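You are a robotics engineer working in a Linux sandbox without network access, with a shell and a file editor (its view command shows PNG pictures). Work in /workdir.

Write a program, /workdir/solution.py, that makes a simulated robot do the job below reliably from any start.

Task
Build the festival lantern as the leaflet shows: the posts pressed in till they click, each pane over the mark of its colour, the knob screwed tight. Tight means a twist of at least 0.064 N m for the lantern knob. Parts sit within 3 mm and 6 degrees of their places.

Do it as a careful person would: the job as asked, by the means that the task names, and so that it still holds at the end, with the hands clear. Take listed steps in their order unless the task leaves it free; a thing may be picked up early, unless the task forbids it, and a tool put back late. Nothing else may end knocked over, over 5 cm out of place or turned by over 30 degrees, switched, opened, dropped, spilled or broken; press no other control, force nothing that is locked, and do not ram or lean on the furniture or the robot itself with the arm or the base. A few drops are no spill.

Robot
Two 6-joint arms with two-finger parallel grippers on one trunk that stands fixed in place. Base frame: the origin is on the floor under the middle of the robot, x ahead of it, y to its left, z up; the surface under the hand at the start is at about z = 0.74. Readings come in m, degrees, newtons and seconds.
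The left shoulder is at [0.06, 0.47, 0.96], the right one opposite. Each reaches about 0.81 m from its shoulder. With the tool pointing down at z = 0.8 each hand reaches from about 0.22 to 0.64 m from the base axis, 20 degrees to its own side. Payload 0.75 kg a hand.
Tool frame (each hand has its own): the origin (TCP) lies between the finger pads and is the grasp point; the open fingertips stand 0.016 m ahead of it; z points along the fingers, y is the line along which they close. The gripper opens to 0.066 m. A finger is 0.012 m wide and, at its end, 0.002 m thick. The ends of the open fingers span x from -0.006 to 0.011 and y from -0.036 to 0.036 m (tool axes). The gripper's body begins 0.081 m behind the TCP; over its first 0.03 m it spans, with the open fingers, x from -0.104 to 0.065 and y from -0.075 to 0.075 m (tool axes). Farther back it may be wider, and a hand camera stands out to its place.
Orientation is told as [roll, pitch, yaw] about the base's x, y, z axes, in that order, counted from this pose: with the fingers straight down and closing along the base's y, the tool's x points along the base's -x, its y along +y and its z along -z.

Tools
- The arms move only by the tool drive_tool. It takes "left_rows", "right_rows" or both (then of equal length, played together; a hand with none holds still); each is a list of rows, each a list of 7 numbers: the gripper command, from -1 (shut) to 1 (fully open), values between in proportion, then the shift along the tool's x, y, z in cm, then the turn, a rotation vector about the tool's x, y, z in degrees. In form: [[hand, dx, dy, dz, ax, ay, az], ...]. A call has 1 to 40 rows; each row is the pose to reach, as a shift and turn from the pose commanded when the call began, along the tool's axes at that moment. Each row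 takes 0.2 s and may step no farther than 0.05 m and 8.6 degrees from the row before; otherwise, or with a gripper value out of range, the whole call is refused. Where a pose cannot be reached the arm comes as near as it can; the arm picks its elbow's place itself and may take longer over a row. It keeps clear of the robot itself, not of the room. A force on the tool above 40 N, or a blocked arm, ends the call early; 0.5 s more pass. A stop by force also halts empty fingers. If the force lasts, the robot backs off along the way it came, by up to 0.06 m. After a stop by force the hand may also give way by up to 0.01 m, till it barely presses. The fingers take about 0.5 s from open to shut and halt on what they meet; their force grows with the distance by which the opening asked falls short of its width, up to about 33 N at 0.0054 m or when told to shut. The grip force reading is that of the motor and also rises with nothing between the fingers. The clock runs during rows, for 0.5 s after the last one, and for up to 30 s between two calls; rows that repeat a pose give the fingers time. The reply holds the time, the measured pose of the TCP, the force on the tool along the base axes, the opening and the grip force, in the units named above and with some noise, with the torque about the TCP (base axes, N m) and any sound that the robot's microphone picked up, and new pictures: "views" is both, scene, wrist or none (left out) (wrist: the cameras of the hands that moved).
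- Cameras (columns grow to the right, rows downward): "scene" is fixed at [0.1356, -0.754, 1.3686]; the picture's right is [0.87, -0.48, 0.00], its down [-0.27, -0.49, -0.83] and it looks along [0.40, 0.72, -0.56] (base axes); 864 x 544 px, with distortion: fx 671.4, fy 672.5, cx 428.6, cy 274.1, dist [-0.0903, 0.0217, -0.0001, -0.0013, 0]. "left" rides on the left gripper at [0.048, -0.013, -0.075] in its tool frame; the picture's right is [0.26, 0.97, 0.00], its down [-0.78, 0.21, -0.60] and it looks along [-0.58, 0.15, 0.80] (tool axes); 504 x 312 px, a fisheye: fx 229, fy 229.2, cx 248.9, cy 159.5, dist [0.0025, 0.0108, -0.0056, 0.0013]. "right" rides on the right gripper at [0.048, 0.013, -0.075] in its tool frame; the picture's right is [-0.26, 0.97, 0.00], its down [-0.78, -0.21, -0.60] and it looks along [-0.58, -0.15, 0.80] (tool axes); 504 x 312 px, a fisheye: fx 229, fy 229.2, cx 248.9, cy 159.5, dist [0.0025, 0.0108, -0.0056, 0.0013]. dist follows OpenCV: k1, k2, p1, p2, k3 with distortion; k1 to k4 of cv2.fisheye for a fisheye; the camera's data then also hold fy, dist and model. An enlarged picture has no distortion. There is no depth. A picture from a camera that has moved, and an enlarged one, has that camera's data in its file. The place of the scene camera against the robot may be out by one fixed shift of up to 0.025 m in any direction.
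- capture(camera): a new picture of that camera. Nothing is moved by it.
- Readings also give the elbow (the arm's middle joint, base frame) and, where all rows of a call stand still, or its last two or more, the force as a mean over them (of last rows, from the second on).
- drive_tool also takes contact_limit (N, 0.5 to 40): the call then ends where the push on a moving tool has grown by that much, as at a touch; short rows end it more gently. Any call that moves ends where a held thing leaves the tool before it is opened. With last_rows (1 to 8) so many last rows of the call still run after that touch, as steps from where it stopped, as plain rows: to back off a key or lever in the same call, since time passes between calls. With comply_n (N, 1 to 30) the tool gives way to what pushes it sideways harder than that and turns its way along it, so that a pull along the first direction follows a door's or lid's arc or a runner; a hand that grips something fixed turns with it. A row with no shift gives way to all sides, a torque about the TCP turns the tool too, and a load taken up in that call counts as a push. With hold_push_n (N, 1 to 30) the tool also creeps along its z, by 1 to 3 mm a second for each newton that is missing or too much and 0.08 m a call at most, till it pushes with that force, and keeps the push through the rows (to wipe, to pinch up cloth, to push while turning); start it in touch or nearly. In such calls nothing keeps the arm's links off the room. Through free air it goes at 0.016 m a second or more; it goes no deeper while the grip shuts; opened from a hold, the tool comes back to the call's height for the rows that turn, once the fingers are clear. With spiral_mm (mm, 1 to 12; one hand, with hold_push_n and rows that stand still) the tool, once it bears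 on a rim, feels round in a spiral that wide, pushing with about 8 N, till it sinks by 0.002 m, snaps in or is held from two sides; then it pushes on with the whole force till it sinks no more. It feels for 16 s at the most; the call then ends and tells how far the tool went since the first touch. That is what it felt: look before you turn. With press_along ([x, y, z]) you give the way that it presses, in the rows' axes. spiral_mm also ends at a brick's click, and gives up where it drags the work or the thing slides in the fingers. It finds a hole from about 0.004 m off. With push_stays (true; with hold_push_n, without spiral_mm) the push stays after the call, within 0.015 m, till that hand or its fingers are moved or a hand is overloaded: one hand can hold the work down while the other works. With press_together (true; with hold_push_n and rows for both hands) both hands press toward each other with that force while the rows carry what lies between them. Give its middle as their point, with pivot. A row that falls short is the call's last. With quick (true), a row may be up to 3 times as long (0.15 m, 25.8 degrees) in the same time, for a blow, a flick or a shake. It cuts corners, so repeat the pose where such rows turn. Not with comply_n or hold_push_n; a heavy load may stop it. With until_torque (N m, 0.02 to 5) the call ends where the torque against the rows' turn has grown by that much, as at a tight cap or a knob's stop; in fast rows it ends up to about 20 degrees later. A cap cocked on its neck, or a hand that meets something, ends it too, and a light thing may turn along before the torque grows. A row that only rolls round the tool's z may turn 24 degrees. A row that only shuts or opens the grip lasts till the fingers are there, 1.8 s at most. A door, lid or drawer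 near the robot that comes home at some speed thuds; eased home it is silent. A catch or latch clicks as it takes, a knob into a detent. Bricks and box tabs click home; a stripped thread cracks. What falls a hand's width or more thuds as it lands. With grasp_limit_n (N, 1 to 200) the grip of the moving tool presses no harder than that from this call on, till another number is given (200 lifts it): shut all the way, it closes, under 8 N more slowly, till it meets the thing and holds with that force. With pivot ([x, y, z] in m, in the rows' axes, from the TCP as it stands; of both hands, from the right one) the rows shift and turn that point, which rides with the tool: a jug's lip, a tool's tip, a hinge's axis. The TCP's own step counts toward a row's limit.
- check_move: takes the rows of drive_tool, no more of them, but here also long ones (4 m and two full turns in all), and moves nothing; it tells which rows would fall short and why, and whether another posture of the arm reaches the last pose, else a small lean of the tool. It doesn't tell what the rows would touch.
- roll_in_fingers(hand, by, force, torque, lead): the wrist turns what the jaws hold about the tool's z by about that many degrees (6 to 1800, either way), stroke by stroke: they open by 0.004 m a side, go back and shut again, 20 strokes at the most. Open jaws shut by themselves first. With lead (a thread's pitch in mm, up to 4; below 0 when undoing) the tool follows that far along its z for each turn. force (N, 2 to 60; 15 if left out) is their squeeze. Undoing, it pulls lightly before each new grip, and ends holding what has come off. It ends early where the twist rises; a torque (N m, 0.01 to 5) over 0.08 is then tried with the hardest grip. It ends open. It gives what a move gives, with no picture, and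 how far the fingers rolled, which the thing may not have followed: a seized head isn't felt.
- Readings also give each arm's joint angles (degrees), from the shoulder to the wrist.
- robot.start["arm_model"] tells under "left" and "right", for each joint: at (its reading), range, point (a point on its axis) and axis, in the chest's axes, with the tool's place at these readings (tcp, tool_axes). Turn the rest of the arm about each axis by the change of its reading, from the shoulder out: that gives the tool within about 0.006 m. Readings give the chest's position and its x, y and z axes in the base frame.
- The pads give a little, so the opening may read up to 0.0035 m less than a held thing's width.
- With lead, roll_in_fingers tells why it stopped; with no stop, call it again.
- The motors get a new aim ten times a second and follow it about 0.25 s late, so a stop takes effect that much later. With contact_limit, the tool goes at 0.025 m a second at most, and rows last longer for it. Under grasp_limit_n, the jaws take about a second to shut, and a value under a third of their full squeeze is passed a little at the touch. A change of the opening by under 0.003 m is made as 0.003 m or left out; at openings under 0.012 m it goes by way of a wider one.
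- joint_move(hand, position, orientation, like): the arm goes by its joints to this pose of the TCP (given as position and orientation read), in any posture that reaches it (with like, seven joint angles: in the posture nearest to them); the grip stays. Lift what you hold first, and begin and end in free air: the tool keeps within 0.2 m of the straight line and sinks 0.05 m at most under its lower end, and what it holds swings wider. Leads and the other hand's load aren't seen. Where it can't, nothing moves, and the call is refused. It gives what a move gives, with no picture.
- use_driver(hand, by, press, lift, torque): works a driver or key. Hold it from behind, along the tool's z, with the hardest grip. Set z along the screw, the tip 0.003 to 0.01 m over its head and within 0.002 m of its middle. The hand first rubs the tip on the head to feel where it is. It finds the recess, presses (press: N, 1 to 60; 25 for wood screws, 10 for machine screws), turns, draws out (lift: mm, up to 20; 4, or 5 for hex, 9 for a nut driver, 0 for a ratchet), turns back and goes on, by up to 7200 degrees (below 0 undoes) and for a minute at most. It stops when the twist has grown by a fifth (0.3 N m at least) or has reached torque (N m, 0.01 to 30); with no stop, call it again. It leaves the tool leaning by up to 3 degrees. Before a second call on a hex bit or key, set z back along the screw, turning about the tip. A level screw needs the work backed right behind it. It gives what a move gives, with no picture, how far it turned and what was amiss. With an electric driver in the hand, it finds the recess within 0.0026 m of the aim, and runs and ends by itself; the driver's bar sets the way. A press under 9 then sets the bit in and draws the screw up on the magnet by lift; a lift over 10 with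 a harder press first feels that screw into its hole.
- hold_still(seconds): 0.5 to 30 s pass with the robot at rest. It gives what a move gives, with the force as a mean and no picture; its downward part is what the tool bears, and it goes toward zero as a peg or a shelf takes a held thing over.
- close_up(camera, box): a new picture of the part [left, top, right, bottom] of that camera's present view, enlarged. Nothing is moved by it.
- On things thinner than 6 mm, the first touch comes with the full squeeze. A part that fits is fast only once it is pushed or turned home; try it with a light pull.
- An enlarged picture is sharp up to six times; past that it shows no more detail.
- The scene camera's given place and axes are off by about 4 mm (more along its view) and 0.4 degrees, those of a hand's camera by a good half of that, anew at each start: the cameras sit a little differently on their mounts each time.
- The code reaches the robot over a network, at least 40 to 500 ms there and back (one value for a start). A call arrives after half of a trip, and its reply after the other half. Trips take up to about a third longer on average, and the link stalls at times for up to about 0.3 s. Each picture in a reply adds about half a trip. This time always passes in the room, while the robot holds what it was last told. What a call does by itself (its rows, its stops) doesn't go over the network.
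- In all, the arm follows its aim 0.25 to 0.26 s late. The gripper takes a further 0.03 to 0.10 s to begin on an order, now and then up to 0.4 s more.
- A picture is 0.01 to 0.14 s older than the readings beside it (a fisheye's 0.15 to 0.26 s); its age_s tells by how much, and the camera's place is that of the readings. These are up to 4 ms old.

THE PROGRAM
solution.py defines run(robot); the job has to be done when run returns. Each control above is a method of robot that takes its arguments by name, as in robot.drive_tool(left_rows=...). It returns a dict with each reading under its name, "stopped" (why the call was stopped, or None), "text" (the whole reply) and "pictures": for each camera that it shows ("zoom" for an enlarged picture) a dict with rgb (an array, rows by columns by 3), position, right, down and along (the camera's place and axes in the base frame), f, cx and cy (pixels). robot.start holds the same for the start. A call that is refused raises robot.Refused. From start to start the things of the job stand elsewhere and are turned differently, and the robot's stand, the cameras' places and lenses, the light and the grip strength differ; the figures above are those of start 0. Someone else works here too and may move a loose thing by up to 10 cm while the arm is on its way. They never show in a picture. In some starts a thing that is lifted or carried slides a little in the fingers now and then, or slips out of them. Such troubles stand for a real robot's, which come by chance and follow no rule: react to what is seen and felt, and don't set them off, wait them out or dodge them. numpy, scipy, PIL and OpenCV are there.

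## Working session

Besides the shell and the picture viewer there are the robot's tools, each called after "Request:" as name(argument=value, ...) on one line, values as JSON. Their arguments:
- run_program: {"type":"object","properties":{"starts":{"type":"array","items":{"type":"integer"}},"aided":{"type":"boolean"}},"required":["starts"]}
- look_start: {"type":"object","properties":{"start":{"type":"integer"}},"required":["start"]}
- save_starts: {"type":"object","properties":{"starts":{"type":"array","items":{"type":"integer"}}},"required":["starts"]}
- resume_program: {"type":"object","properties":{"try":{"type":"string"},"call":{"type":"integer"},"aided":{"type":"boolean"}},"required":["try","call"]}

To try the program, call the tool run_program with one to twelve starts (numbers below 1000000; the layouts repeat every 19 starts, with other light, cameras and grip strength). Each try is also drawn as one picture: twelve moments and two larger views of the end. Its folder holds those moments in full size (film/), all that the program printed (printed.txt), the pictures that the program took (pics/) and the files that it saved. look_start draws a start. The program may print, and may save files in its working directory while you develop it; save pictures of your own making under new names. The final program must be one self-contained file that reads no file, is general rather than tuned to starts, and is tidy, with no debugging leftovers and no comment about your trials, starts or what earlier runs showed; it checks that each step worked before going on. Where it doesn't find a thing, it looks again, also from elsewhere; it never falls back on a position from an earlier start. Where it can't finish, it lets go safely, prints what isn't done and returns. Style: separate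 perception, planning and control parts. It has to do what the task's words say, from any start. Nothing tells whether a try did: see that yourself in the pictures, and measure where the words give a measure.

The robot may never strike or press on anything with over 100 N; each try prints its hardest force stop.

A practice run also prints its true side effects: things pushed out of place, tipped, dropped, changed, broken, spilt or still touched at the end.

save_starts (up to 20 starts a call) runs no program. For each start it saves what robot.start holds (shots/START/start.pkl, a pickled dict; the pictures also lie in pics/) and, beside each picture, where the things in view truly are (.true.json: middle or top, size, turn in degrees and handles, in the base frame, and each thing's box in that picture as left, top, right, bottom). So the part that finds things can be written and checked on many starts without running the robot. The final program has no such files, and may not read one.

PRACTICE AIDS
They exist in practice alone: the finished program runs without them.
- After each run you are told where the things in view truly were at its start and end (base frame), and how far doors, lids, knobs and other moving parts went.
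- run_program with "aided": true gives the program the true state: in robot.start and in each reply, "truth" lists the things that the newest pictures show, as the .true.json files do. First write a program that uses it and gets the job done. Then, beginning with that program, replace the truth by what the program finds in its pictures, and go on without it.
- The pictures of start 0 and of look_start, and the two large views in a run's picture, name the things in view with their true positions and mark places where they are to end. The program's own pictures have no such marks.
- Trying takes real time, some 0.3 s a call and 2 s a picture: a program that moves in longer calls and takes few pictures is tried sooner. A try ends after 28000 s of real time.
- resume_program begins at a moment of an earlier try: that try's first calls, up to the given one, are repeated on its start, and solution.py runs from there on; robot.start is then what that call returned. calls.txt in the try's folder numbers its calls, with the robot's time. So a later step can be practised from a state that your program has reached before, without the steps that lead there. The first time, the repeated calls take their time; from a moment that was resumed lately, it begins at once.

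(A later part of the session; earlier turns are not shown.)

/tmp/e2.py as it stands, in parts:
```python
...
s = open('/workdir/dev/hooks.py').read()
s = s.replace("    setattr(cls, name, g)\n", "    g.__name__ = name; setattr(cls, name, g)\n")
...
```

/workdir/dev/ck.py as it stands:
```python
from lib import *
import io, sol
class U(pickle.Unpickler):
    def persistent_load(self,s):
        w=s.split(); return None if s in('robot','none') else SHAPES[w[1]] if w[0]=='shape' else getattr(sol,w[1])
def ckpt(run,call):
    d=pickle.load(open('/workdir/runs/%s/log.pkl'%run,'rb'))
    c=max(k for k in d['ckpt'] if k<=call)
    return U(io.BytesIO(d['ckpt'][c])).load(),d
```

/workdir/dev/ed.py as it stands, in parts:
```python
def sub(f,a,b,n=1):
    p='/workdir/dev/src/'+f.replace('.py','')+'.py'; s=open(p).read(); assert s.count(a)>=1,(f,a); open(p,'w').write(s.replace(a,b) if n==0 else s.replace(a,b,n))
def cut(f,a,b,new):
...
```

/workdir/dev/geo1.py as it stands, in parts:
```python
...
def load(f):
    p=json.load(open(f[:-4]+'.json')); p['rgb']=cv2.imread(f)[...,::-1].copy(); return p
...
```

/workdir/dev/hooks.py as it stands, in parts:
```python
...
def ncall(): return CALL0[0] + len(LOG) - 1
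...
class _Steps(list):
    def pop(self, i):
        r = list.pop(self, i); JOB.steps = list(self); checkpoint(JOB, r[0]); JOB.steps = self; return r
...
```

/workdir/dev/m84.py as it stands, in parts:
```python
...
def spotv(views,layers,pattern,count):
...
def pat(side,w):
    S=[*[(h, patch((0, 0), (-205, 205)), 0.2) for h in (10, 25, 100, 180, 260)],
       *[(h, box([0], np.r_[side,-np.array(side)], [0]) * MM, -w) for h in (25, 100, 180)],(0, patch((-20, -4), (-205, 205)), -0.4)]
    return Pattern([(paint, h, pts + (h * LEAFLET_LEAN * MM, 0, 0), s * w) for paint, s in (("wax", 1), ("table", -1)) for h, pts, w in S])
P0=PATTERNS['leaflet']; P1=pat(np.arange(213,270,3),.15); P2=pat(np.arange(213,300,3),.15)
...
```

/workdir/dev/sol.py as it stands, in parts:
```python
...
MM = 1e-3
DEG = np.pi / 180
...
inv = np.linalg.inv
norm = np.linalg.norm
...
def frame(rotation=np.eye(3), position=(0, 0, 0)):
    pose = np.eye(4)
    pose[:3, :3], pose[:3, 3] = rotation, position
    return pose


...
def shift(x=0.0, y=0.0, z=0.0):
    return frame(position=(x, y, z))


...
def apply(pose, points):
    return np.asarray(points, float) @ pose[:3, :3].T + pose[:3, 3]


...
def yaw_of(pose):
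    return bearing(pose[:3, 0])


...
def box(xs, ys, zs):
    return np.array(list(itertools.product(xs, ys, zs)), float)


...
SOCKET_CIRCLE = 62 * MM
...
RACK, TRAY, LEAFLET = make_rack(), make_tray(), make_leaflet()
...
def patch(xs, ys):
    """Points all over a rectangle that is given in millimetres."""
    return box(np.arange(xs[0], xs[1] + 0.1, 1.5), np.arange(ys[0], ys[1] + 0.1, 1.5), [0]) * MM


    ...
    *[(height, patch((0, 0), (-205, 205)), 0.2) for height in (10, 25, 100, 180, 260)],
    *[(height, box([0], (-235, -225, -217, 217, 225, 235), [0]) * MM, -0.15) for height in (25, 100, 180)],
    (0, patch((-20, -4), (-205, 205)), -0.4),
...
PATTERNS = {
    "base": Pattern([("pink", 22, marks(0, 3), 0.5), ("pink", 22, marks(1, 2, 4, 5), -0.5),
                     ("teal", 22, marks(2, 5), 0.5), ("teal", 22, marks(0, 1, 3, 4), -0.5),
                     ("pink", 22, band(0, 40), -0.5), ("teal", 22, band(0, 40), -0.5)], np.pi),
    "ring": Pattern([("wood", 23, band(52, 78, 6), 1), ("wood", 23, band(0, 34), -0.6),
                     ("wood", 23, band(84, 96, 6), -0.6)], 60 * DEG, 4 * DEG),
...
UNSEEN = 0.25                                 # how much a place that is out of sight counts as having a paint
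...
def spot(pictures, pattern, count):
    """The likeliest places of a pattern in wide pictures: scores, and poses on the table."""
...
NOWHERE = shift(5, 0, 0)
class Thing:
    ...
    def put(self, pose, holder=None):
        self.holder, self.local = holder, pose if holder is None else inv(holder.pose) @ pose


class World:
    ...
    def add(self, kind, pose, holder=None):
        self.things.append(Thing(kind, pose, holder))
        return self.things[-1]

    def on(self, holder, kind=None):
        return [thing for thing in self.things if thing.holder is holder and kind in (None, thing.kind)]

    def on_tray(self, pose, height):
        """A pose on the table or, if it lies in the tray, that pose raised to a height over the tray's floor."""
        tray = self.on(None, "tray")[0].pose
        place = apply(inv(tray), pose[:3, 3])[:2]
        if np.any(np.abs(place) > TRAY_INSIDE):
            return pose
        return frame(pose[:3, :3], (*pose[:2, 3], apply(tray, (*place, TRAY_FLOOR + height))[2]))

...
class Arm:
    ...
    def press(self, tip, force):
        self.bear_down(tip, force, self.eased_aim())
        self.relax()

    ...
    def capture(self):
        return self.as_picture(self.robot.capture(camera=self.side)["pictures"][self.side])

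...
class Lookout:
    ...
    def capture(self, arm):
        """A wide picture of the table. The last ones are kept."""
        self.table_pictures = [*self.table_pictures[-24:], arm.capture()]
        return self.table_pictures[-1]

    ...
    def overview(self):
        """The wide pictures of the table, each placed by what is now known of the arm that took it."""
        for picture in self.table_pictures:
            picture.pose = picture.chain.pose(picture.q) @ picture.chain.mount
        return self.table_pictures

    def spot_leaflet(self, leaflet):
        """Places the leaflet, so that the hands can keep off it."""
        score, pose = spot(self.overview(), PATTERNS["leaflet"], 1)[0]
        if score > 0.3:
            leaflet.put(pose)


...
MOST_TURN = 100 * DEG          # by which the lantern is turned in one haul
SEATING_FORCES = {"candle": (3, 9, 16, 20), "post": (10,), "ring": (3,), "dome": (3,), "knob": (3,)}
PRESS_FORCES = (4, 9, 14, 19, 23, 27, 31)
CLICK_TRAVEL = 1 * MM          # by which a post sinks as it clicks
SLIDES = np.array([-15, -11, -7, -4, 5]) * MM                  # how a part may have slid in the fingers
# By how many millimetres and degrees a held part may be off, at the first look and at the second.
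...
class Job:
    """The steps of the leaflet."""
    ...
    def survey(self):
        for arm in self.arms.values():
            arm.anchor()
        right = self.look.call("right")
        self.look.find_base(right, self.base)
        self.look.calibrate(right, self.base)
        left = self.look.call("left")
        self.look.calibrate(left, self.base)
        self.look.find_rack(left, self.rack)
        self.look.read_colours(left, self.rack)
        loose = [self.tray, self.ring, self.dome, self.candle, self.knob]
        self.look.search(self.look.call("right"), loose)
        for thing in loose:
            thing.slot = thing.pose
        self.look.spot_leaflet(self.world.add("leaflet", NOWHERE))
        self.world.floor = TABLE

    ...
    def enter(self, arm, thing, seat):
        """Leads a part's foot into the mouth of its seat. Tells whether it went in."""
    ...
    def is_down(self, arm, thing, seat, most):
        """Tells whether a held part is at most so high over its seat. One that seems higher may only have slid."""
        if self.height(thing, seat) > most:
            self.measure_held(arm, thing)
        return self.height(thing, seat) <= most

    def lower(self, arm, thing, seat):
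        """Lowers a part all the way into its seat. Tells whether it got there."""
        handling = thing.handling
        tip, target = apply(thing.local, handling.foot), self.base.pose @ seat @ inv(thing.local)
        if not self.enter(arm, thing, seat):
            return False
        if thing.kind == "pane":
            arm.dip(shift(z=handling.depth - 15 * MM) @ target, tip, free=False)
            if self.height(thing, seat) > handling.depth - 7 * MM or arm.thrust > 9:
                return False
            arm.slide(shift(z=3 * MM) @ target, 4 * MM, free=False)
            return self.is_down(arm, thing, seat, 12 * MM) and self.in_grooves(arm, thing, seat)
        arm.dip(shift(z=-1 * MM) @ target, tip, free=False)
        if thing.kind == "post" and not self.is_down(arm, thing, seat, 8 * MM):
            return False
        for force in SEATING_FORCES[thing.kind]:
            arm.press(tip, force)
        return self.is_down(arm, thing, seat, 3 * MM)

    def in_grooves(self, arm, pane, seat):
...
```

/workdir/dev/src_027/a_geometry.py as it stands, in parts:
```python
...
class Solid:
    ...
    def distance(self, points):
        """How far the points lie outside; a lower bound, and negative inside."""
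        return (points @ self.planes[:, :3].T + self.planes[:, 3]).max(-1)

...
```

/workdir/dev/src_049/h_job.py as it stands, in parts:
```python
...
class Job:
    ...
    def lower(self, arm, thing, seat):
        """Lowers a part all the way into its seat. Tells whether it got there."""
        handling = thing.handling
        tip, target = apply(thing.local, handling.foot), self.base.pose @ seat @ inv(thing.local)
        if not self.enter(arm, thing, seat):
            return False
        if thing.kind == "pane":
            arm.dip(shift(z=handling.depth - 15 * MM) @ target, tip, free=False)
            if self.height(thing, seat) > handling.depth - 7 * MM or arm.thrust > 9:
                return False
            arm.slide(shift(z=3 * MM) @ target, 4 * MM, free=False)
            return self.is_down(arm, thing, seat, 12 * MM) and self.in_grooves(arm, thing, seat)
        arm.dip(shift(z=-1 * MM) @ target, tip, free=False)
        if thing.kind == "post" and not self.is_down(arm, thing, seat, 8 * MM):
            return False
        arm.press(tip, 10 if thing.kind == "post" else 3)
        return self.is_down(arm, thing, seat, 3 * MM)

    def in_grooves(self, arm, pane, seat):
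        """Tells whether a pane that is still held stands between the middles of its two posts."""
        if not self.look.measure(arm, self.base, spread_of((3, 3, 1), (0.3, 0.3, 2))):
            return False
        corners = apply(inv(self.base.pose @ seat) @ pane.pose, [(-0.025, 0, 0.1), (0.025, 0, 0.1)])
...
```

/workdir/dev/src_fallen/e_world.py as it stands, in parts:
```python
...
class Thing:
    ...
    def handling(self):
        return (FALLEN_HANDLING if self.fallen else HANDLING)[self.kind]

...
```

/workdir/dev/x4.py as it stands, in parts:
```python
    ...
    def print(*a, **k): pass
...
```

View /workdir/tmp/leaf.png

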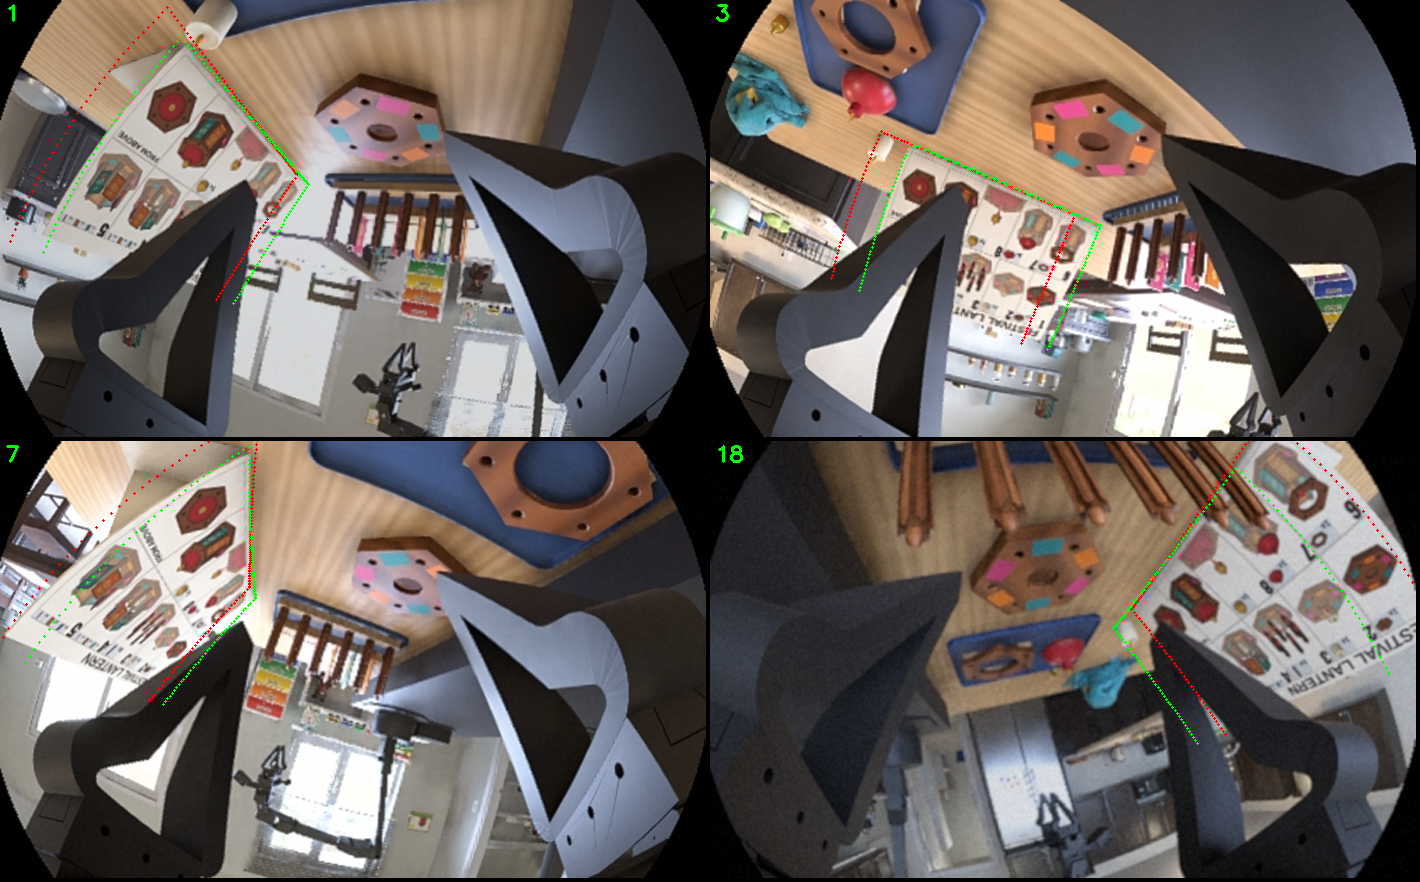

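```bash
cd /workdir/dev; grep -n "^class Shape" -A62 src/a_geometry.py | cut -d- -f2-; sed -n 66,215p src/c_vision.py
```

```text
class Probes:
    """Short scan lines across the edges that a thing would show in a picture."""

    SPACING = 0.5

    def __init__(self, picture, shape, pose, reach, others):
        points, tangents, tints = shape.edges(apply(inv(pose), picture.eye))
        world = apply(pose, points)
        shown = picture.shows(world, others)
        points, tangents, tints, world = points[shown], tangents[shown], tints[shown], world[shown]
        pixels = picture.project(world)
        moves = np.stack([picture.project(world + 1e-5 * axis) - pixels for axis in pose[:3, :3].T], -1) / 1e-5
        along = np.einsum("nij,nj->ni", moves, tangents)
        across = unit(along[:, ::-1] * [1, -1])
        pull = np.einsum("ni,nij->nj", across, moves)
        self.count = len(points)
        self.scale = norm(pull, axis=1)                       # pixels for each metre
        self.jacobian = np.c_[pull, np.cross(points, pull)]   # pixels for each unit of twist
        self.weight = np.minimum(norm(along, axis=1) / np.maximum(self.scale, 1e-9), 1)
        if not self.count:
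            return
        self.half = int(np.clip(reach * np.median(self.scale), 2.5, 90) / self.SPACING) + 2
        self.offsets = np.arange(-self.half, self.half + 1) * self.SPACING
        lines = pixels[:, None] + across[:, None] * self.offsets[:, None]
        colours = np.mean([picture.sample(lines + (unit(along) * k)[:, None]) for k in (-1.5, 0, 1.5)], axis=0)
        change = np.gradient(colours, self.SPACING, axis=1)
        self.steepness = norm(change, axis=2)
        relative = change / (colours + 15)
        strength = self.steepness / (norm(colours, axis=2) + 40)
        agreement = np.einsum("nsc,nc->ns", unit(relative), tints)
        gate = np.where(tints.any(1)[:, None], np.clip(agreement * 2 - 0.4, 0, 1), 1)
        self.response = np.tanh((strength / 0.025) ** 1.5) * gate * picture.lens.inside(lines, 1)
        self.peaks = np.zeros(self.response.shape, bool)
        middle = self.steepness[:, 1:-1]
        self.peaks[:, 1:-1] = (middle > self.steepness[:, :-2]) & (middle >= self.steepness[:, 2:])
        steepest = self.steepness.max(1, keepdims=True) + 1e-6
        self.quality = self.peaks * self.response * np.sqrt(self.steepness / steepest)

    def scores(self, steps, blur):
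        """How well the edges are met after each of these twists."""
        kernel = np.exp(-0.5 * (np.arange(-3 * blur, 3 * blur + 0.1, self.SPACING) / blur) ** 2)
        side = len(kernel) // 2
        padded = np.pad(self.quality, ((0, 0), (side, len(kernel))))
        spread = np.max([padded[:, i:i + len(self.offsets)] * k for i, k in enumerate(kernel)], axis=0)
        spread[:, [0, -1]] = 0
        spread = (spread * self.weight[:, None]).astype(np.float32)
        rows = np.arange(self.count)
        out = []
        for chunk in np.array_split(steps, len(steps) // 2000 + 1):
            index = np.clip(np.rint(chunk @ self.jacobian.T / self.SPACING).astype(int) + self.half, 0, 2 * self.half)
            out.append(spread[rows, index].sum(1))
        return np.concatenate(out)

    def match(self, reach):
        """For each scan line the offset of the likeliest edge, in pixels, and its strength."""
        sigma = np.maximum(reach * self.scale / 1.5, 1.2)[:, None]
        i = np.clip((self.quality * np.exp(-0.5 * (self.offsets / sigma) ** 2)).argmax(1), 1, 2 * self.half - 1)
        rows = np.arange(self.count)
        before, top, after = (self.steepness[rows, i + k] for k in (-1, 0, 1))
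        fine = np.clip(0.5 * (before - after) / np.minimum(before - 2 * top + after, -1e-6), -1, 1)
        return self.offsets[i] + fine * self.SPACING, self.response[rows, i] * self.peaks[rows, i]


class Fit:
    """A pose found in a picture, with the share and the count of the expected edge points that were met."""

    def __init__(self, pose, share=0.0, count=0):
        self.pose, self.share, self.count = pose, share, count


def spread_of(shifts, turns, about=np.eye(4)):
    """A covariance of a thing's twists, from deviations in millimetres and degrees of a frame on it."""
    rotation, place = about[:3, :3], about[:3, 3]
    carry = np.block([[rotation, np.cross(place, rotation.T).T], [np.zeros((3, 3)), rotation]])
    return carry @ np.diag(np.r_[np.broadcast_to(shifts, 3) * MM, np.broadcast_to(turns, 3) * DEG] ** 2) @ carry.T


def scan_poses(picture, shape, pose, covariance, others, keep):
    """The best few poses on a grid that spans the uncertainty of the given pose."""
    root = np.linalg.cholesky(covariance)
    probes = Probes(picture, shape, pose, 0, others)
    if not probes.count:
        return [pose]
    effect = probes.jacobian @ root
    probes = Probes(picture, shape, pose, 2.5 * norm(effect / probes.scale[:, None], axis=1).max(), others)
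    values, directions = np.linalg.eigh(effect.T @ effect / len(effect))
    sizes = np.sqrt(np.maximum(values, 1e-12))
    cell = 1.2
    while np.prod(2 * np.floor(2.5 * sizes / cell) + 1) > 30000:
        cell *= 1.15
    grid = np.stack(np.meshgrid(*[np.arange(-n, n + 1) * cell / size for size, n in
                                  zip(sizes, np.floor(2.5 * sizes / cell))]), -1).reshape(-1, 6)
    grid = grid[norm(grid, axis=1) < 3.2]
    steps = grid @ directions.T @ root.T
    scores = probes.scores(steps, 0.75 * cell) / probes.count - 0.004 * (grid ** 2).sum(1)
    best = []
    for _ in range(keep):
        i = scores.argmax()
        best.append(pose @ twist(steps[i]))
        scores[norm((grid - grid[i]) * sizes, axis=1) < 2.5 * cell] = -np.inf
        if np.isinf(scores.max()):
            break
    return best


def refine_pose(picture, shape, pose, expected, covariance, others):
    """Pulls the thing's edges onto those of the picture, from a pose that is nearly right."""
    stiffness = inv(covariance)
    fit = Fit(pose)
    for reach in REACHES:
        probes = Probes(picture, shape, pose, reach, others)
        if not probes.count:
            return fit
        offsets, strengths = probes.match(reach)
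        jacobian, scale, weight = probes.jacobian, probes.scale, probes.weight
        noise = np.hypot(0.3, 0.1 * MM * scale)
        drift = untwist(inv(expected) @ pose)
        step = np.zeros(6)
        for width in np.geomspace(np.maximum(reach * scale / 2, noise), noise, 6):
            miss = offsets - jacobian @ step
            trust = 0.25 * weight * strengths / (1 + (miss / width) ** 2) ** 2 / noise ** 2
            information = jacobian.T @ (jacobian * trust[:, None]) + stiffness
            step = np.linalg.solve(information, jacobian.T @ (trust * offsets) - stiffness @ drift)
        pose = pose @ twist(step)
        met = weight * np.minimum(2 * strengths, 1) * np.exp(-0.5 * ((offsets - jacobian @ step) / (2 * noise)) ** 2)
        fit = Fit(pose, met.sum() / weight.sum(), met.sum())
    return fit


def surprise(expected, pose, covariance):
    """The square of how many deviations a pose lies from the expected one."""
    drift = untwist(inv(expected) @ pose)
    return drift @ np.linalg.solve(covariance, drift)


def fit_pose(picture, shape, expected, covariance, others, keep=3):
    """The pose near the expected one at which the shape fits the picture best. The others may hide parts of it."""
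    fits = [refine_pose(picture, shape, pose, expected, covariance, others)
            for pose in scan_poses(picture, shape, expected, covariance, others, keep)]
    return max(fits, key=lambda fit: fit.share - 0.004 * surprise(expected, fit.pose, covariance))


def fit_slid(picture, shape, expected, covariance, others, slides):
    """Like fit_pose, but follows a thing that lies far out or has slid along its own z by one of these lengths."""
    start, fit = expected, fit_pose(picture, shape, expected, covariance, others)
    for _ in range(2):
        if surprise(start, fit.pose, covariance) < 3:
            break
        start, again = fit.pose, fit_pose(picture, shape, fit.pose, covariance, others)
        if again.share < fit.share + 0.02:
```

```bash
cd /workdir/dev; cat > m86.py <<'E'
from m84 import *
TRUE={0:12,1:78,2:-61,3:-3,4:27,5:-73,6:-177,7:2,8:113,9:-50,10:55,11:-158,12:-75,13:-8,14:-50,15:67,16:-109,17:-12,18:-120}
P4=pat(np.arange(213,250,3),.15)
for f in sorted(glob.glob('../tmp/lv_*'),key=lambda f:int(f[-7:-4])%19)[int(sys.argv[1])::2]:
    try: d=pickle.load(open(f,'rb'))
    except Exception: continue
    out=[]; s,n=d['o']['plain']; v=np.where(n>0,s.astype('f4')/np.maximum(n,1),UNSEEN).astype('f4'); lay=int(f[-7:-4])%19
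    c=[p for k,p in d['things'] if k=='candle'][0][:3,3]
    for P in (P0,P4,P2):
        fs=spotv(v,d['layers'],P,10); sc,T=fs[0]; s2=max([a for a,b in fs if norm(b[:2,3]-T[:2,3])>.035]+[0])
        out.append('%.2f m%2.0f %3.0f e%4.0f %3.0f'%(sc,(sc-s2)*100,T[0,3]*1e3,T[1,3]*1e3-TRUE[lay],yaw_of(T)/DEG))
    print('%2d'%lay,f[-7:-4],' | '.join(out),(apply(inv(T),c)[:2]*1e3).round())
E
export OMP_NUM_THREADS=1; (timeout 500 python3 m86.py 0 > /tmp/a0 & timeout 500 python3 m86.py 1 > /tmp/a1; wait); sort -n /tmp/a0 /tmp/a1
```

```text
 0 171 1.00 m 3 681 e   0   0 | 1.01 m 8 681 e  -3   0 | 1.04 m11 681 e  -3   0 [-123. -157.]
 0 209 1.01 m 4 684 e   0  -3 | 1.02 m 8 684 e   0  -3 | 1.02 m 9 681 e   0   0 [-126. -162.]
 0 228 0.98 m 2 681 e   0   0 | 0.99 m 7 681 e   0   0 | 1.02 m10 681 e   0   0 [-125. -163.]
 0 342 1.06 m 6 681 e   0   0 | 1.07 m11 681 e   0   0 | 1.08 m12 681 e   0   0 [-124. -160.]
 1 210 0.91 m 1 570 e -45  -6 | 0.90 m 2 573 e   0  -3 | 0.93 m 6 573 e   0  -3 [ -82. -230.]
 1 229 0.91 m 0 567 e -45  -6 | 0.90 m 2 573 e   0  -3 | 0.93 m 6 573 e  -3  -3 [ -82. -226.]
 2 154 1.01 m10 573 e   1  -6 | 1.00 m11 573 e   1  -6 | 1.01 m 8 573 e  -2  -6 [  48. -289.]
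 2 230 1.00 m 8 573 e   1  -6 | 1.01 m10 573 e   1  -6 | 1.02 m 8 573 e  -2  -6 [  44. -289.]
 3 231 0.96 m 7 627 e -63   3 | 0.93 m 6 627 e -66   3 | 0.90 m 1 621 e  -3   3 [  23. -262.]
 4 175 1.01 m 7 528 e   3  -3 | 1.01 m 8 528 e   0  -3 | 0.98 m 5 528 e   3  -6 [  36. -287.]
 4 232 0.98 m 7 531 e   3  -3 | 0.97 m 7 528 e   0  -3 | 0.94 m 4 528 e  -3  -3 [  21. -282.]
 5 214 0.83 m 5 549 e -35   3 | 0.81 m 0 546 e   1   3 | 0.85 m 6 546 e   4   3 [  74. -342.]
 5 233 0.83 m 0 549 e -41   3 | 0.84 m 2 549 e   1   3 | 0.88 m 7 549 e   1   3 [  70. -337.]
 6 196 1.00 m 9 573 e   0   0 | 1.01 m14 573 e  -3   0 | 1.01 m12 573 e   0   0 [  22. -345.]
 6 215 1.03 m10 573 e   0   0 | 1.04 m14 573 e  -3   0 | 1.05 m12 573 e   3   0 [  22. -347.]
 7 178 0.90 m 0 531 e   7   0 | 0.90 m 5 531 e   7   0 | 0.94 m11 531 e   4   0 [  17. -351.]
 7 197 0.92 m 3 531 e   7   0 | 0.94 m 8 531 e  10  -3 | 0.96 m11 531 e   1   0 [  18. -348.]
 7 235 0.88 m 0 531 e  10   0 | 0.90 m 6 531 e   7   0 | 0.93 m11 531 e   4   0 [  17. -350.]
 8 179 0.98 m16 624 e  -2  12 | 0.98 m17 624 e   1  12 | 0.93 m 9 624 e   1  12 [ -20. -268.]
 8 198 0.99 m19 627 e  -2  12 | 0.98 m18 627 e  -2  12 | 0.94 m10 627 e   1  12 [ -23. -267.]
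 8 217 1.03 m17 624 e  -2  12 | 1.03 m19 624 e  -2  12 | 0.99 m 9 624 e   1  12 [ -20. -268.]
 9 180 0.89 m 2 534 e  -1   0 | 0.91 m 6 534 e  -1   0 | 0.94 m 9 537 e  -4   0 [ -50. -209.]
 9 199 0.92 m 5 534 e  -1   0 | 0.93 m 9 534 e  -1   0 | 0.96 m10 534 e  -4   0 [ -47. -209.]
 9 218 0.89 m 2 534 e  -1   0 | 0.90 m 7 534 e  -4   0 | 0.93 m 9 537 e  -4   0 [ -50. -209.]
10 181 0.94 m 1 576 e   2  -3 | 0.94 m 5 576 e   2  -3 | 0.94 m 6 576 e  -1  -3 [ -31. -310.]
10 200 0.96 m 2 576 e   5  -3 | 0.96 m 5 576 e  -1  -3 | 0.94 m 6 576 e  -4  -3 [ -32. -307.]
11 182 0.92 m10 570 e   2   9 | 0.93 m13 573 e -10  12 | 0.96 m11 573 e  -7  12 [-135.  -61.]
11 239 0.93 m10 570 e   2   9 | 0.94 m14 573 e -10  12 | 0.97 m10 573 e  -7  12 [-135.  -61.]
12 183 0.90 m 3 684 e   0   0 | 0.90 m 6 684 e   0   0 | 0.92 m 7 684 e   0   0 [  -4. -387.]
12 221 0.92 m 3 684 e   0   0 | 0.93 m 6 684 e   0   0 | 0.95 m 8 684 e   0   0 [  -3. -388.]
13 165 0.89 m 3 630 e  -1   0 | 0.90 m 8 627 e  -1   0 | 0.91 m10 630 e   2   0 [ -47. -183.]
13 184 0.87 m 3 630 e  -1   0 | 0.89 m 8 630 e  -1   0 | 0.89 m10 630 e  -1   0 [ -48. -181.]
13 222 0.94 m 6 630 e  -1   0 | 0.96 m11 630 e  -1   0 | 0.96 m13 630 e  -1   0 [ -48. -181.]
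14 166 0.98 m 2 633 e  -1   0 | 0.98 m 5 633 e  -1   0 | 1.00 m 7 633 e  -1   0 [  60. -297.]
14 185 0.93 m 1 633 e  -1   0 | 0.93 m 5 633 e  -1   0 | 0.95 m 7 633 e  -1   0 [  60. -298.]
14 223 0.99 m 2 636 e  -1   0 | 0.99 m 4 633 e  -1   0 | 1.01 m 8 633 e  -1   0 [  60. -297.]
15 205 0.94 m 6 624 e  -1   0 | 0.95 m10 624 e  -1   0 | 0.96 m 8 624 e  -1   0 [ -43. -206.]
15 224 0.94 m 5 624 e  -4   0 | 0.95 m 8 624 e  -1   0 | 0.95 m 9 624 e  -1   0 [ -43. -208.]
16 168 0.94 m 7 531 e   1  -3 | 0.95 m12 531 e   1  -3 | 0.97 m12 531 e   1  -3 [ -41. -119.]
16 225 0.86 m 1 531 e   1  -3 | 0.87 m 5 531 e   1  -3 | 0.89 m12 528 e  -5   0 [ -44. -110.]
17 226 0.94 m 3 522 e   3  -6 | 0.94 m 6 522 e   0  -6 | 0.98 m 8 522 e   0  -6 [-106. -263.]
17 340 0.96 m 5 522 e   3  -6 | 0.96 m 8 522 e   0  -6 | 0.99 m 8 522 e  -3  -6 [-107. -260.]
18 208 0.87 m 3 573 e   0   0 | 0.87 m 4 573 e   0   0 | 0.84 m 1 573 e -87   0 [  10. -192.]
18 227 0.95 m10 573 e   0   0 | 0.95 m 9 573 e   3   0 | 0.90 m 3 573 e   0   0 [  11. -278.]
18 341 0.92 m 7 573 e   3   0 | 0.91 m 7 573 e   0   0 | 0.86 m 1 573 e   0   0 [  10. -278.]
```

```bash
cd /workdir/dev; grep -n "^class Solid" -A32 src/*.py | cut -d- -f3-; grep -n "on_tray" src/*.py | cut -c1-170; sed -n 1,22p src/b_shapes.py
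```

```text
src/a_geometry.py:138:class Solid:
    """A convex body, given by its corners."""

    def __init__(self, corners):
        hull = ConvexHull(corners)
        self.corners = np.asarray(corners)[hull.vertices]
        self.planes = np.unique(hull.equations.round(6), axis=0)
        self.triangles = np.asarray(corners)[hull.simplices]
        self.middle = self.corners.mean(0)

    def surface(self, step):
        points = [self.corners]
        for a, b, c in self.triangles:
            count = int(max(norm(a - b), norm(b - c), norm(c - a)) / step) + 1
            i, j = np.triu_indices(count + 1)
            points.append(a + np.outer(i / count, b - a) + np.outer(1 - j / count, c - a))
        return np.vstack(points)

    def hides(self, eye, points, margin):
        """Whether the body, grown by the margin, lies between the eye and the points."""
        at_eye = self.planes[:, :3] @ eye + self.planes[:, 3] - margin
        slope = (points - eye) @ self.planes[:, :3].T
        slope = np.where(np.abs(slope) < 1e-12, 1e-12, slope)
        crossing = -at_eye / slope
        enter = np.where(slope < 0, crossing, 0).max(1)
        leave = np.where(slope > 0, crossing, 1).min(1)
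        return np.maximum(enter, 0) < np.minimum(leave, 1)

    def silhouette(self, eye, step):
        """Points and tangents of the outline that the body shows to the eye."""
        axis = unit(self.middle - eye)
        across = unit(np.cross(axis, [0.31, 0.57, 0.11]))
        rays = self.corners - eye
src/e_world.py:50:    def on_tray(self, pose, height):
src/g_look.py:105:            thing.put(self.world.on_tray(pose, height) if thing.kind in LOOSE_KINDS else shift(z=height) @ pose)
src/g_look.py:136:        places = [self.world.on_tray(pose, 0) for score, pose in spot([wide], PATTERNS[guise], 2)
# ======================================================================================
# Shapes
# ======================================================================================

TABLE = 0.74
CELL = 3 * MM
GRID = np.dstack(np.meshgrid(np.arange(0.12, 0.8, CELL), np.arange(-0.72, 0.6, CELL), [TABLE], indexing="ij"))
TABLE_SAMPLES = box(np.arange(0.25, 0.7, 0.015), np.arange(-0.65, 0.45, 0.015), [TABLE])
TRAY_FLOOR = 4 * MM
BASE_HEIGHT = 22 * MM
SOCKET_CIRCLE = 62 * MM
PEG, POST_BODY, POST_TOP = 13 * MM, 106 * MM, 116 * MM
RING_HEIGHT = 11 * MM
RECESS, SPIGOT, NECK_TOP, THREAD_TOP = 7 * MM, 6 * MM, 53 * MM, 60 * MM
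RACK_PITCH = 46 * MM
LEAFLET_LEAN = np.tan(20 * DEG)
TRAY_INSIDE = np.array([133, 113]) * MM
RACK_MIDDLE = np.array([2.5 * RACK_PITCH, 0.05, 0.04])
PANE_COLOURS = ("pink", "orange", "teal")
MARK_COLOURS = PANE_COLOURS * 2

# The colours of the things under even light.
```

```bash
cd /workdir; python3 - <<'E'
def sub(f,a,b,n=1):
    f='dev/src/'+f; s=open(f).read(); assert s.count(a)==n,(a,s.count(a)); open(f,'w').write(s.replace(a,b))
sub('a_geometry.py','''    def hides(self, eye, points, margin):
        """Whether the body, grown''','''    def distance(self, point):
        """About how far a point lies outside the body."""
        return (self.planes[:, :3] @ point + self.planes[:, 3]).max()

    def hides(self, eye, points, margin):
        """Whether the body, grown''')
sub('b_shapes.py','''box([0], (-235, -225, -217, 217, 225, 235), [0]) * MM, -0.15)''','''np.r_[patch((0, 0), (-297, -213)), patch((0, 0), (213, 297))], -0.15)''')
sub('g_look.py','''    def spot_leaflet(self, leaflet):
        """Places the leaflet, so that the hands can keep off it."""
        score, pose = spot(self.overview(), PATTERNS["leaflet"], 1)[0]
        if score > 0.3:
            leaflet.put(pose)
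''','''    def spot_leaflet(self, leaflet, candle):
        """Places the leaflet, so that the hands can keep off it. The white candle is no part of its page."""
        for score, pose in spot(self.overview(), PATTERNS["leaflet"], 10):
            if score > 0.3 and LEAFLET.hull.distance(apply(inv(pose), candle.position)) > 15 * MM:
                leaflet.put(pose)
                return
''')
sub('h_job.py','self.world.add("leaflet", NOWHERE))','self.world.add("leaflet", NOWHERE), self.candle)')
sub('h_job.py','SEATING_FORCES = {"candle": (3, 9, 16, 20), "post": (10,), "ring": (3,), "dome": (3,), "knob": (3,)}\nPRESS_FORCES = (4, 9, 14, 19, 23, 27, 31)\n',
 'PRESS_FORCES = (4, 9, 14, 19, 23, 27, 31)\nCANDLE_FORCES = (9, 16)        # which take it home once it is in its recess\n')
sub('h_job.py','''        for force in SEATING_FORCES[thing.kind]:
            arm.press(tip, force)
        return self.is_down(arm, thing, seat, 3 * MM)
''','''        arm.press(tip, 10 if thing.kind == "post" else 3)
        down = self.is_down(arm, thing, seat, 3 * MM)
        if down and thing is self.candle:
            for force in CANDLE_FORCES:
                arm.press(tip, force)
        return down
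''')
sub('e_world.py','''    def on_tray(self, pose, height):
        """A pose on the table or, if it lies in the tray, that pose raised to a height over the tray's floor."""
        tray = self.on(None, "tray")[0].pose
''','''    def on_ground(self, pose, height):
        """A pose on the table, but raised to a height over the base's top or the tray's floor if it lies there."""
        base, tray = self.on(None, "base")[0].position, self.on(None, "tray")[0].pose
        if norm(pose[:2, 3] - base[:2]) < SOCKET_CIRCLE:
            return frame(pose[:3, :3], (*pose[:2, 3], base[2] + height))
''')
sub('g_look.py','on_tray','on_ground',2)
E
grep -n "self.base.put\|base.put" dev/src/*.py | cut -c1-150
cat > dev/x_cock.py <<'E'

def _where(job):
    things = []
    for cam in ('scene', 'right'):
        truth = job.robot.capture(camera=cam)['truth']; things += truth if isinstance(truth, list) else sum(truth.values(), [])
    at = {k: t for t in things for k in ('base', 'candle') if k in t['name'] and 'centre' in t}
    if len(at) < 2: return None
    return '%s tilt %s base %s/%s' % (((np.array(at['candle']['centre']) - at['base']['centre']) * 1e3 - (0, 0, 32)).round().astype(int).tolist(), at['candle']['tilt'], at['base']['centre'], at['base']['tilt'])
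def prepare(job):
    lower, check = Job.lower, Job.check_seated; armed = []
    def note(s): open('candle.txt', 'a').write('%d %s %s\n' % (ncall(), s, _where(job)))
    def bad(self, arm, thing, seat):
        if not armed: return lower(self, arm, thing, seat)
        off, forces = armed.pop(); a = np.random.default_rng(ncall()).uniform(0, 6.28)
        seat = shift(off * np.cos(a) * MM, off * np.sin(a) * MM, 0) @ seat; tip = apply(thing.local, thing.handling.foot)
        self.enter(arm, thing, seat)
        for f in forces: arm.press(tip, f)
        return True
    def after(self, arm, thing, seat):
        note('released'); check(self, arm, thing, seat)
    Job.lower, Job.check_seated = bad, after
    def arming(off, forces):
        def arm_it(self):
            armed.append((off, forces)); self.candle.put(self.candle.pose); open('candle.txt', 'a').write('-- inject %s\n' % off)
        name = 'arm%d' % off; arm_it.__name__ = name; setattr(Job, name, arm_it); return ('arm', getattr(job, name))
    c = job.steps[2]
    job.steps = job.steps[:2] + [arming(4, (3,)), c, arming(12, (3,)), c, arming(30, (3,)), c]
E
dev/build.sh x_cock.py; awk 'length>120' dev/sol.py
```

```text
dev/src/g_look.py:173:            base.put(fit.pose)
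dev/src/g_look.py:199:            base.put(before)
dev/src/g_look.py:202:                base.put(calibrate(chains, self.sightings)[self.placing])
dev/src/h_job.py:115:            self.base.put(upright((*moved[:2, 3], self.base.position[2]), yaw_of(moved)))
dev/src/h_job.py:123:            self.base.put(hauled @ pivot @ upright((0, 0, 0), -sense * lag * DEG) @ inv(pivot))
dev/src/h_job.py:126:        self.base.put(hauled)
2706 ../solution.py
```

Request:
run_program(starts=[345,360,344,350], aided=true)

```text
start 345: the program ran to its end; ended at 600 s after 276 calls; force stops 0; side effects: none; picture: runs/054_start345/film.png
truly, at the start (base frame, m): lantern base middle [0.363, 0.005, 0.751], turned 29.0 degrees; electric candle middle [0.669, -0.266, 0.769], turned 64.0 degrees; pink lantern pane middle [0.458, 0.331, 0.796], turned -94.0 degrees; orange lantern pane middle [0.321, 0.34, 0.796], turned -94.0 degrees; teal lantern pane middle [0.504, 0.328, 0.796], turned -94.0 degrees; pink lantern pane middle [0.55, 0.326, 0.796], turned -94.0 degrees; orange lantern pane middle [0.413, 0.334, 0.796], turned -94.0 degrees; teal lantern pane middle [0.367, 0.337, 0.796], turned -94.0 degrees; lantern crown ring middle [0.362, -0.29, 0.757], turned -90.0 degrees; lantern dome middle [0.498, -0.29, 0.776], turned -90.0 degrees; lantern post middle [0.313, 0.22, 0.81], turned -94.0 degrees; lantern post middle [0.359, 0.217, 0.81], turned -94.0 degrees; lantern post middle [0.405, 0.214, 0.81], turned -94.0 degrees; lantern post middle [0.451, 0.211, 0.81], turned -94.0 degrees; lantern post middle [0.497, 0.209, 0.81], turned -94.0 degrees; lantern post middle [0.543, 0.206, 0.81], turned -94.0 degrees
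truly, at the end (base frame, m): lantern base middle [0.33, -0.019, 0.751], turned 27.0 degrees; electric candle middle [0.327, -0.02, 0.786], turned 130.0 degrees; pink lantern pane middle [0.458, 0.331, 0.796], turned -94.0 degrees; orange lantern pane middle [0.321, 0.34, 0.796], turned -94.0 degrees; teal lantern pane middle [0.504, 0.328, 0.796], turned -94.0 degrees; pink lantern pane middle [0.55, 0.326, 0.796], turned -94.0 degrees; orange lantern pane middle [0.413, 0.334, 0.796], turned -94.0 degrees; teal lantern pane middle [0.367, 0.337, 0.796], turned -94.0 degrees; lantern crown ring middle [0.362, -0.29, 0.757], turned -90.0 degrees; lantern dome middle [0.498, -0.29, 0.776], turned -90.0 degrees; lantern post middle [0.313, 0.22, 0.81], turned -94.0 degrees; lantern post middle [0.359, 0.217, 0.81], turned -94.0 degrees; lantern post middle [0.405, 0.214, 0.81], turned -94.0 degrees; lantern post middle [0.451, 0.211, 0.81], turned -94.0 degrees; lantern post middle [0.497, 0.209, 0.81], turned -94.0 degrees; lantern post middle [0.543, 0.206, 0.81], turned -94.0 degrees
Setback at the candle: the candle does not sit right. Trying again.
Stopped at the candle: cannot find the candle.
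Not done: the candle, arm, the candle, arm, the candle
left to do 5 ['109:the candle does not sit right', '270:cannot find the candle']
real 641 s pics 142 cpu 131

start 360: the program ran to its end; ended at 700 s after 360 calls; force stops 0; side effects: none; picture: runs/054_start360/film.png
truly, at the start (base frame, m): lantern base middle [0.366, -0.164, 0.751], turned -58.0 degrees; electric candle middle [0.58, -0.4, 0.769], turned 96.0 degrees; pink lantern pane middle [0.388, 0.165, 0.796], turned -90.0 degrees; orange lantern pane middle [0.25, 0.165, 0.796], turned -90.0 degrees; teal lantern pane middle [0.434, 0.165, 0.796], turned -90.0 degrees; pink lantern pane middle [0.48, 0.165, 0.796], turned -90.0 degrees; orange lantern pane middle [0.342, 0.165, 0.796], turned -90.0 degrees; teal lantern pane middle [0.296, 0.165, 0.796], turned -90.0 degrees; lantern crown ring middle [0.312, -0.44, 0.757], turned -90.0 degrees; lantern dome middle [0.448, -0.44, 0.776], turned -90.0 degrees; lantern post middle [0.25, 0.045, 0.81], turned -90.0 degrees; lantern post middle [0.296, 0.045, 0.81], turned -90.0 degrees; lantern post middle [0.342, 0.045, 0.81], turned -90.0 degrees; lantern post middle [0.388, 0.045, 0.81], turned -90.0 degrees; lantern post middle [0.434, 0.045, 0.81], turned -90.0 degrees; lantern post middle [0.48, 0.045, 0.81], turned -90.0 degrees
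truly, at the end (base frame, m): lantern base middle [0.284, -0.092, 0.751], turned -126.0 degrees; electric candle middle [0.284, -0.092, 0.783], turned -146.0 degrees; pink lantern pane middle [0.388, 0.165, 0.796], turned -90.0 degrees; orange lantern pane middle [0.25, 0.165, 0.796], turned -90.0 degrees; teal lantern pane middle [0.434, 0.165, 0.796], turned -90.0 degrees; pink lantern pane middle [0.48, 0.165, 0.796], turned -90.0 degrees; orange lantern pane middle [0.342, 0.165, 0.796], turned -90.0 degrees; teal lantern pane middle [0.296, 0.165, 0.796], turned -90.0 degrees; lantern crown ring middle [0.312, -0.44, 0.757], turned -90.0 degrees; lantern dome middle [0.448, -0.44, 0.776], turned -90.0 degrees; lantern post middle [0.25, 0.045, 0.81], turned -90.0 degrees; lantern post middle [0.296, 0.045, 0.81], turned -90.0 degrees; lantern post middle [0.342, 0.045, 0.81], turned -90.0 degrees; lantern post middle [0.388, 0.045, 0.81], turned -90.0 degrees; lantern post middle [0.434, 0.045, 0.81], turned -90.0 degrees; lantern post middle [0.48, 0.045, 0.81], turned -90.0 degrees
Setback at the candle: the candle does not sit right. Trying again.
Setback at the candle: the candle does not sit right. Trying again.
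Setback at the candle: the candle does not sit right. Trying again.
The lantern is built and its knob is tight.
left to do 0 ['96:the candle does not sit right', '173:the candle does not sit right', '281:the candle does not sit right']
real 756 s pics 133 cpu 98

start 344: the program ran to its end; ended at 892 s after 460 calls; force stops 0; side effects: none; picture: runs/054_start344/film.png
truly, at the start (base frame, m): lantern base middle [0.372, -0.033, 0.751], turned -175.0 degrees; electric candle middle [0.586, -0.356, 0.769], turned -114.0 degrees; pink lantern pane middle [0.401, 0.279, 0.796], turned -85.0 degrees; orange lantern pane middle [0.263, 0.266, 0.796], turned -85.0 degrees; teal lantern pane middle [0.446, 0.284, 0.796], turned -85.0 degrees; pink lantern pane middle [0.492, 0.288, 0.796], turned -85.0 degrees; orange lantern pane middle [0.355, 0.275, 0.796], turned -85.0 degrees; teal lantern pane middle [0.309, 0.271, 0.796], turned -85.0 degrees; lantern crown ring middle [0.312, -0.34, 0.757], turned -90.0 degrees; lantern dome middle [0.448, -0.34, 0.776], turned -90.0 degrees; lantern post middle [0.274, 0.147, 0.81], turned -85.0 degrees; lantern post middle [0.32, 0.151, 0.81], turned -85.0 degrees; lantern post middle [0.366, 0.156, 0.81], turned -85.0 degrees; lantern post middle [0.412, 0.16, 0.81], turned -85.0 degrees; lantern post middle [0.458, 0.164, 0.81], turned -85.0 degrees; lantern post middle [0.503, 0.168, 0.81], turned -85.0 degrees
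truly, at the end (base frame, m): lantern base middle [0.314, -0.022, 0.751], turned -155.0 degrees; electric candle middle [0.315, -0.022, 0.784], turned -9.0 degrees; pink lantern pane middle [0.401, 0.279, 0.796], turned -85.0 degrees; orange lantern pane middle [0.263, 0.266, 0.796], turned -85.0 degrees; teal lantern pane middle [0.446, 0.284, 0.796], turned -85.0 degrees; pink lantern pane middle [0.492, 0.288, 0.796], turned -85.0 degrees; orange lantern pane middle [0.355, 0.275, 0.796], turned -85.0 degrees; teal lantern pane middle [0.309, 0.271, 0.796], turned -85.0 degrees; lantern crown ring middle [0.312, -0.34, 0.757], turned -90.0 degrees; lantern dome middle [0.448, -0.34, 0.776], turned -90.0 degrees; lantern post middle [0.274, 0.147, 0.81], turned -85.0 degrees; lantern post middle [0.32, 0.151, 0.81], turned -85.0 degrees; lantern post middle [0.366, 0.156, 0.81], turned -85.0 degrees; lantern post middle [0.412, 0.16, 0.81], turned -85.0 degrees; lantern post middle [0.458, 0.164, 0.81], turned -85.0 degrees; lantern post middle [0.503, 0.168, 0.81], turned -85.0 degrees
Setback at the candle: the candle does not sit right. Trying again.
Setback at the candle: the candle does not sit right. Trying again.
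Setback at the candle: the candle does not sit right. Trying again.
The lantern is built and its knob is tight.
left to do 0 ['92:the candle does not sit right', '252:the candle does not sit right', '405:the candle does not sit right']
real 950 s pics 201 cpu 163

start 350: the program ran to its end; ended at 429 s after 249 calls; force stops 0; side effects: none; picture: runs/054_start350/film.png
truly, at the start (base frame, m): lantern base middle [0.404, 0.092, 0.751], turned 29.0 degrees; electric candle middle [0.666, -0.153, 0.769], turned -180.0 degrees; pink lantern pane middle [0.45, 0.416, 0.796], turned -89.0 degrees; orange lantern pane middle [0.312, 0.414, 0.796], turned -89.0 degrees; teal lantern pane middle [0.496, 0.417, 0.796], turned -89.0 degrees; pink lantern pane middle [0.542, 0.418, 0.796], turned -89.0 degrees; orange lantern pane middle [0.404, 0.416, 0.796], turned -89.0 degrees; teal lantern pane middle [0.358, 0.415, 0.796], turned -89.0 degrees; lantern crown ring middle [0.362, -0.19, 0.757], turned -90.0 degrees; lantern dome middle [0.376, -0.371, 0.772], turned -40.0 degrees; lantern post middle [0.314, 0.294, 0.81], turned -89.0 degrees; lantern post middle [0.36, 0.295, 0.81], turned -89.0 degrees; lantern post middle [0.406, 0.296, 0.81], turned -89.0 degrees; lantern post middle [0.452, 0.297, 0.81], turned -89.0 degrees; lantern post middle [0.498, 0.297, 0.81], turned -89.0 degrees; lantern post middle [0.544, 0.298, 0.81], turned -89.0 degrees
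truly, at the end (base frame, m): lantern base middle [0.293, 0.027, 0.751], turned 27.0 degrees; electric candle middle [0.294, 0.024, 0.785], turned -53.0 degrees; pink lantern pane middle [0.45, 0.416, 0.796], turned -89.0 degrees; orange lantern pane middle [0.312, 0.414, 0.796], turned -89.0 degrees; teal lantern pane middle [0.496, 0.417, 0.796], turned -89.0 degrees; pink lantern pane middle [0.542, 0.418, 0.796], turned -89.0 degrees; orange lantern pane middle [0.404, 0.416, 0.796], turned -89.0 degrees; teal lantern pane middle [0.358, 0.415, 0.796], turned -89.0 degrees; lantern crown ring middle [0.362, -0.19, 0.757], turned -90.0 degrees; lantern dome middle [0.376, -0.371, 0.772], turned -40.0 degrees; lantern post middle [0.314, 0.294, 0.81], turned -89.0 degrees; lantern post middle [0.36, 0.295, 0.81], turned -89.0 degrees; lantern post middle [0.406, 0.296, 0.81], turned -89.0 degrees; lantern post middle [0.452, 0.297, 0.81], turned -89.0 degrees; lantern post middle [0.498, 0.297, 0.81], turned -89.0 degrees; lantern post middle [0.544, 0.298, 0.81], turned -89.0 degrees
Setback at the candle: the candle does not sit right. Trying again.
Setback at the candle: the fingers cannot get at the toppled candle. Trying again.
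Setback at the candle: the fingers cannot get at the toppled candle. Trying again.
Setback at the candle: the fingers cannot get at the toppled candle. Trying again.
Setback at the candle: the fingers cannot get at the toppled candle. Trying again.
Stopped at the candle: row 3 (row 3: the arm would meet the robot's body; short by 0.004 m and 2.0 degrees).
Not done: the candle, arm, the candle, arm, the candle
left to do 5 ['95:the candle does not sit right', '126:the fingers cannot get at the toppled candle', '155:the fingers cannot get at the toppled candle', '181:the fingers cannot get at the toppled candle', '209:the fingers cannot get at the toppled candle', "242:row 3 (row 3: the arm would meet the robot's body; short by 0.004 m and 2.0 degrees)"]
real 473 s pics 131 cpu 79
```

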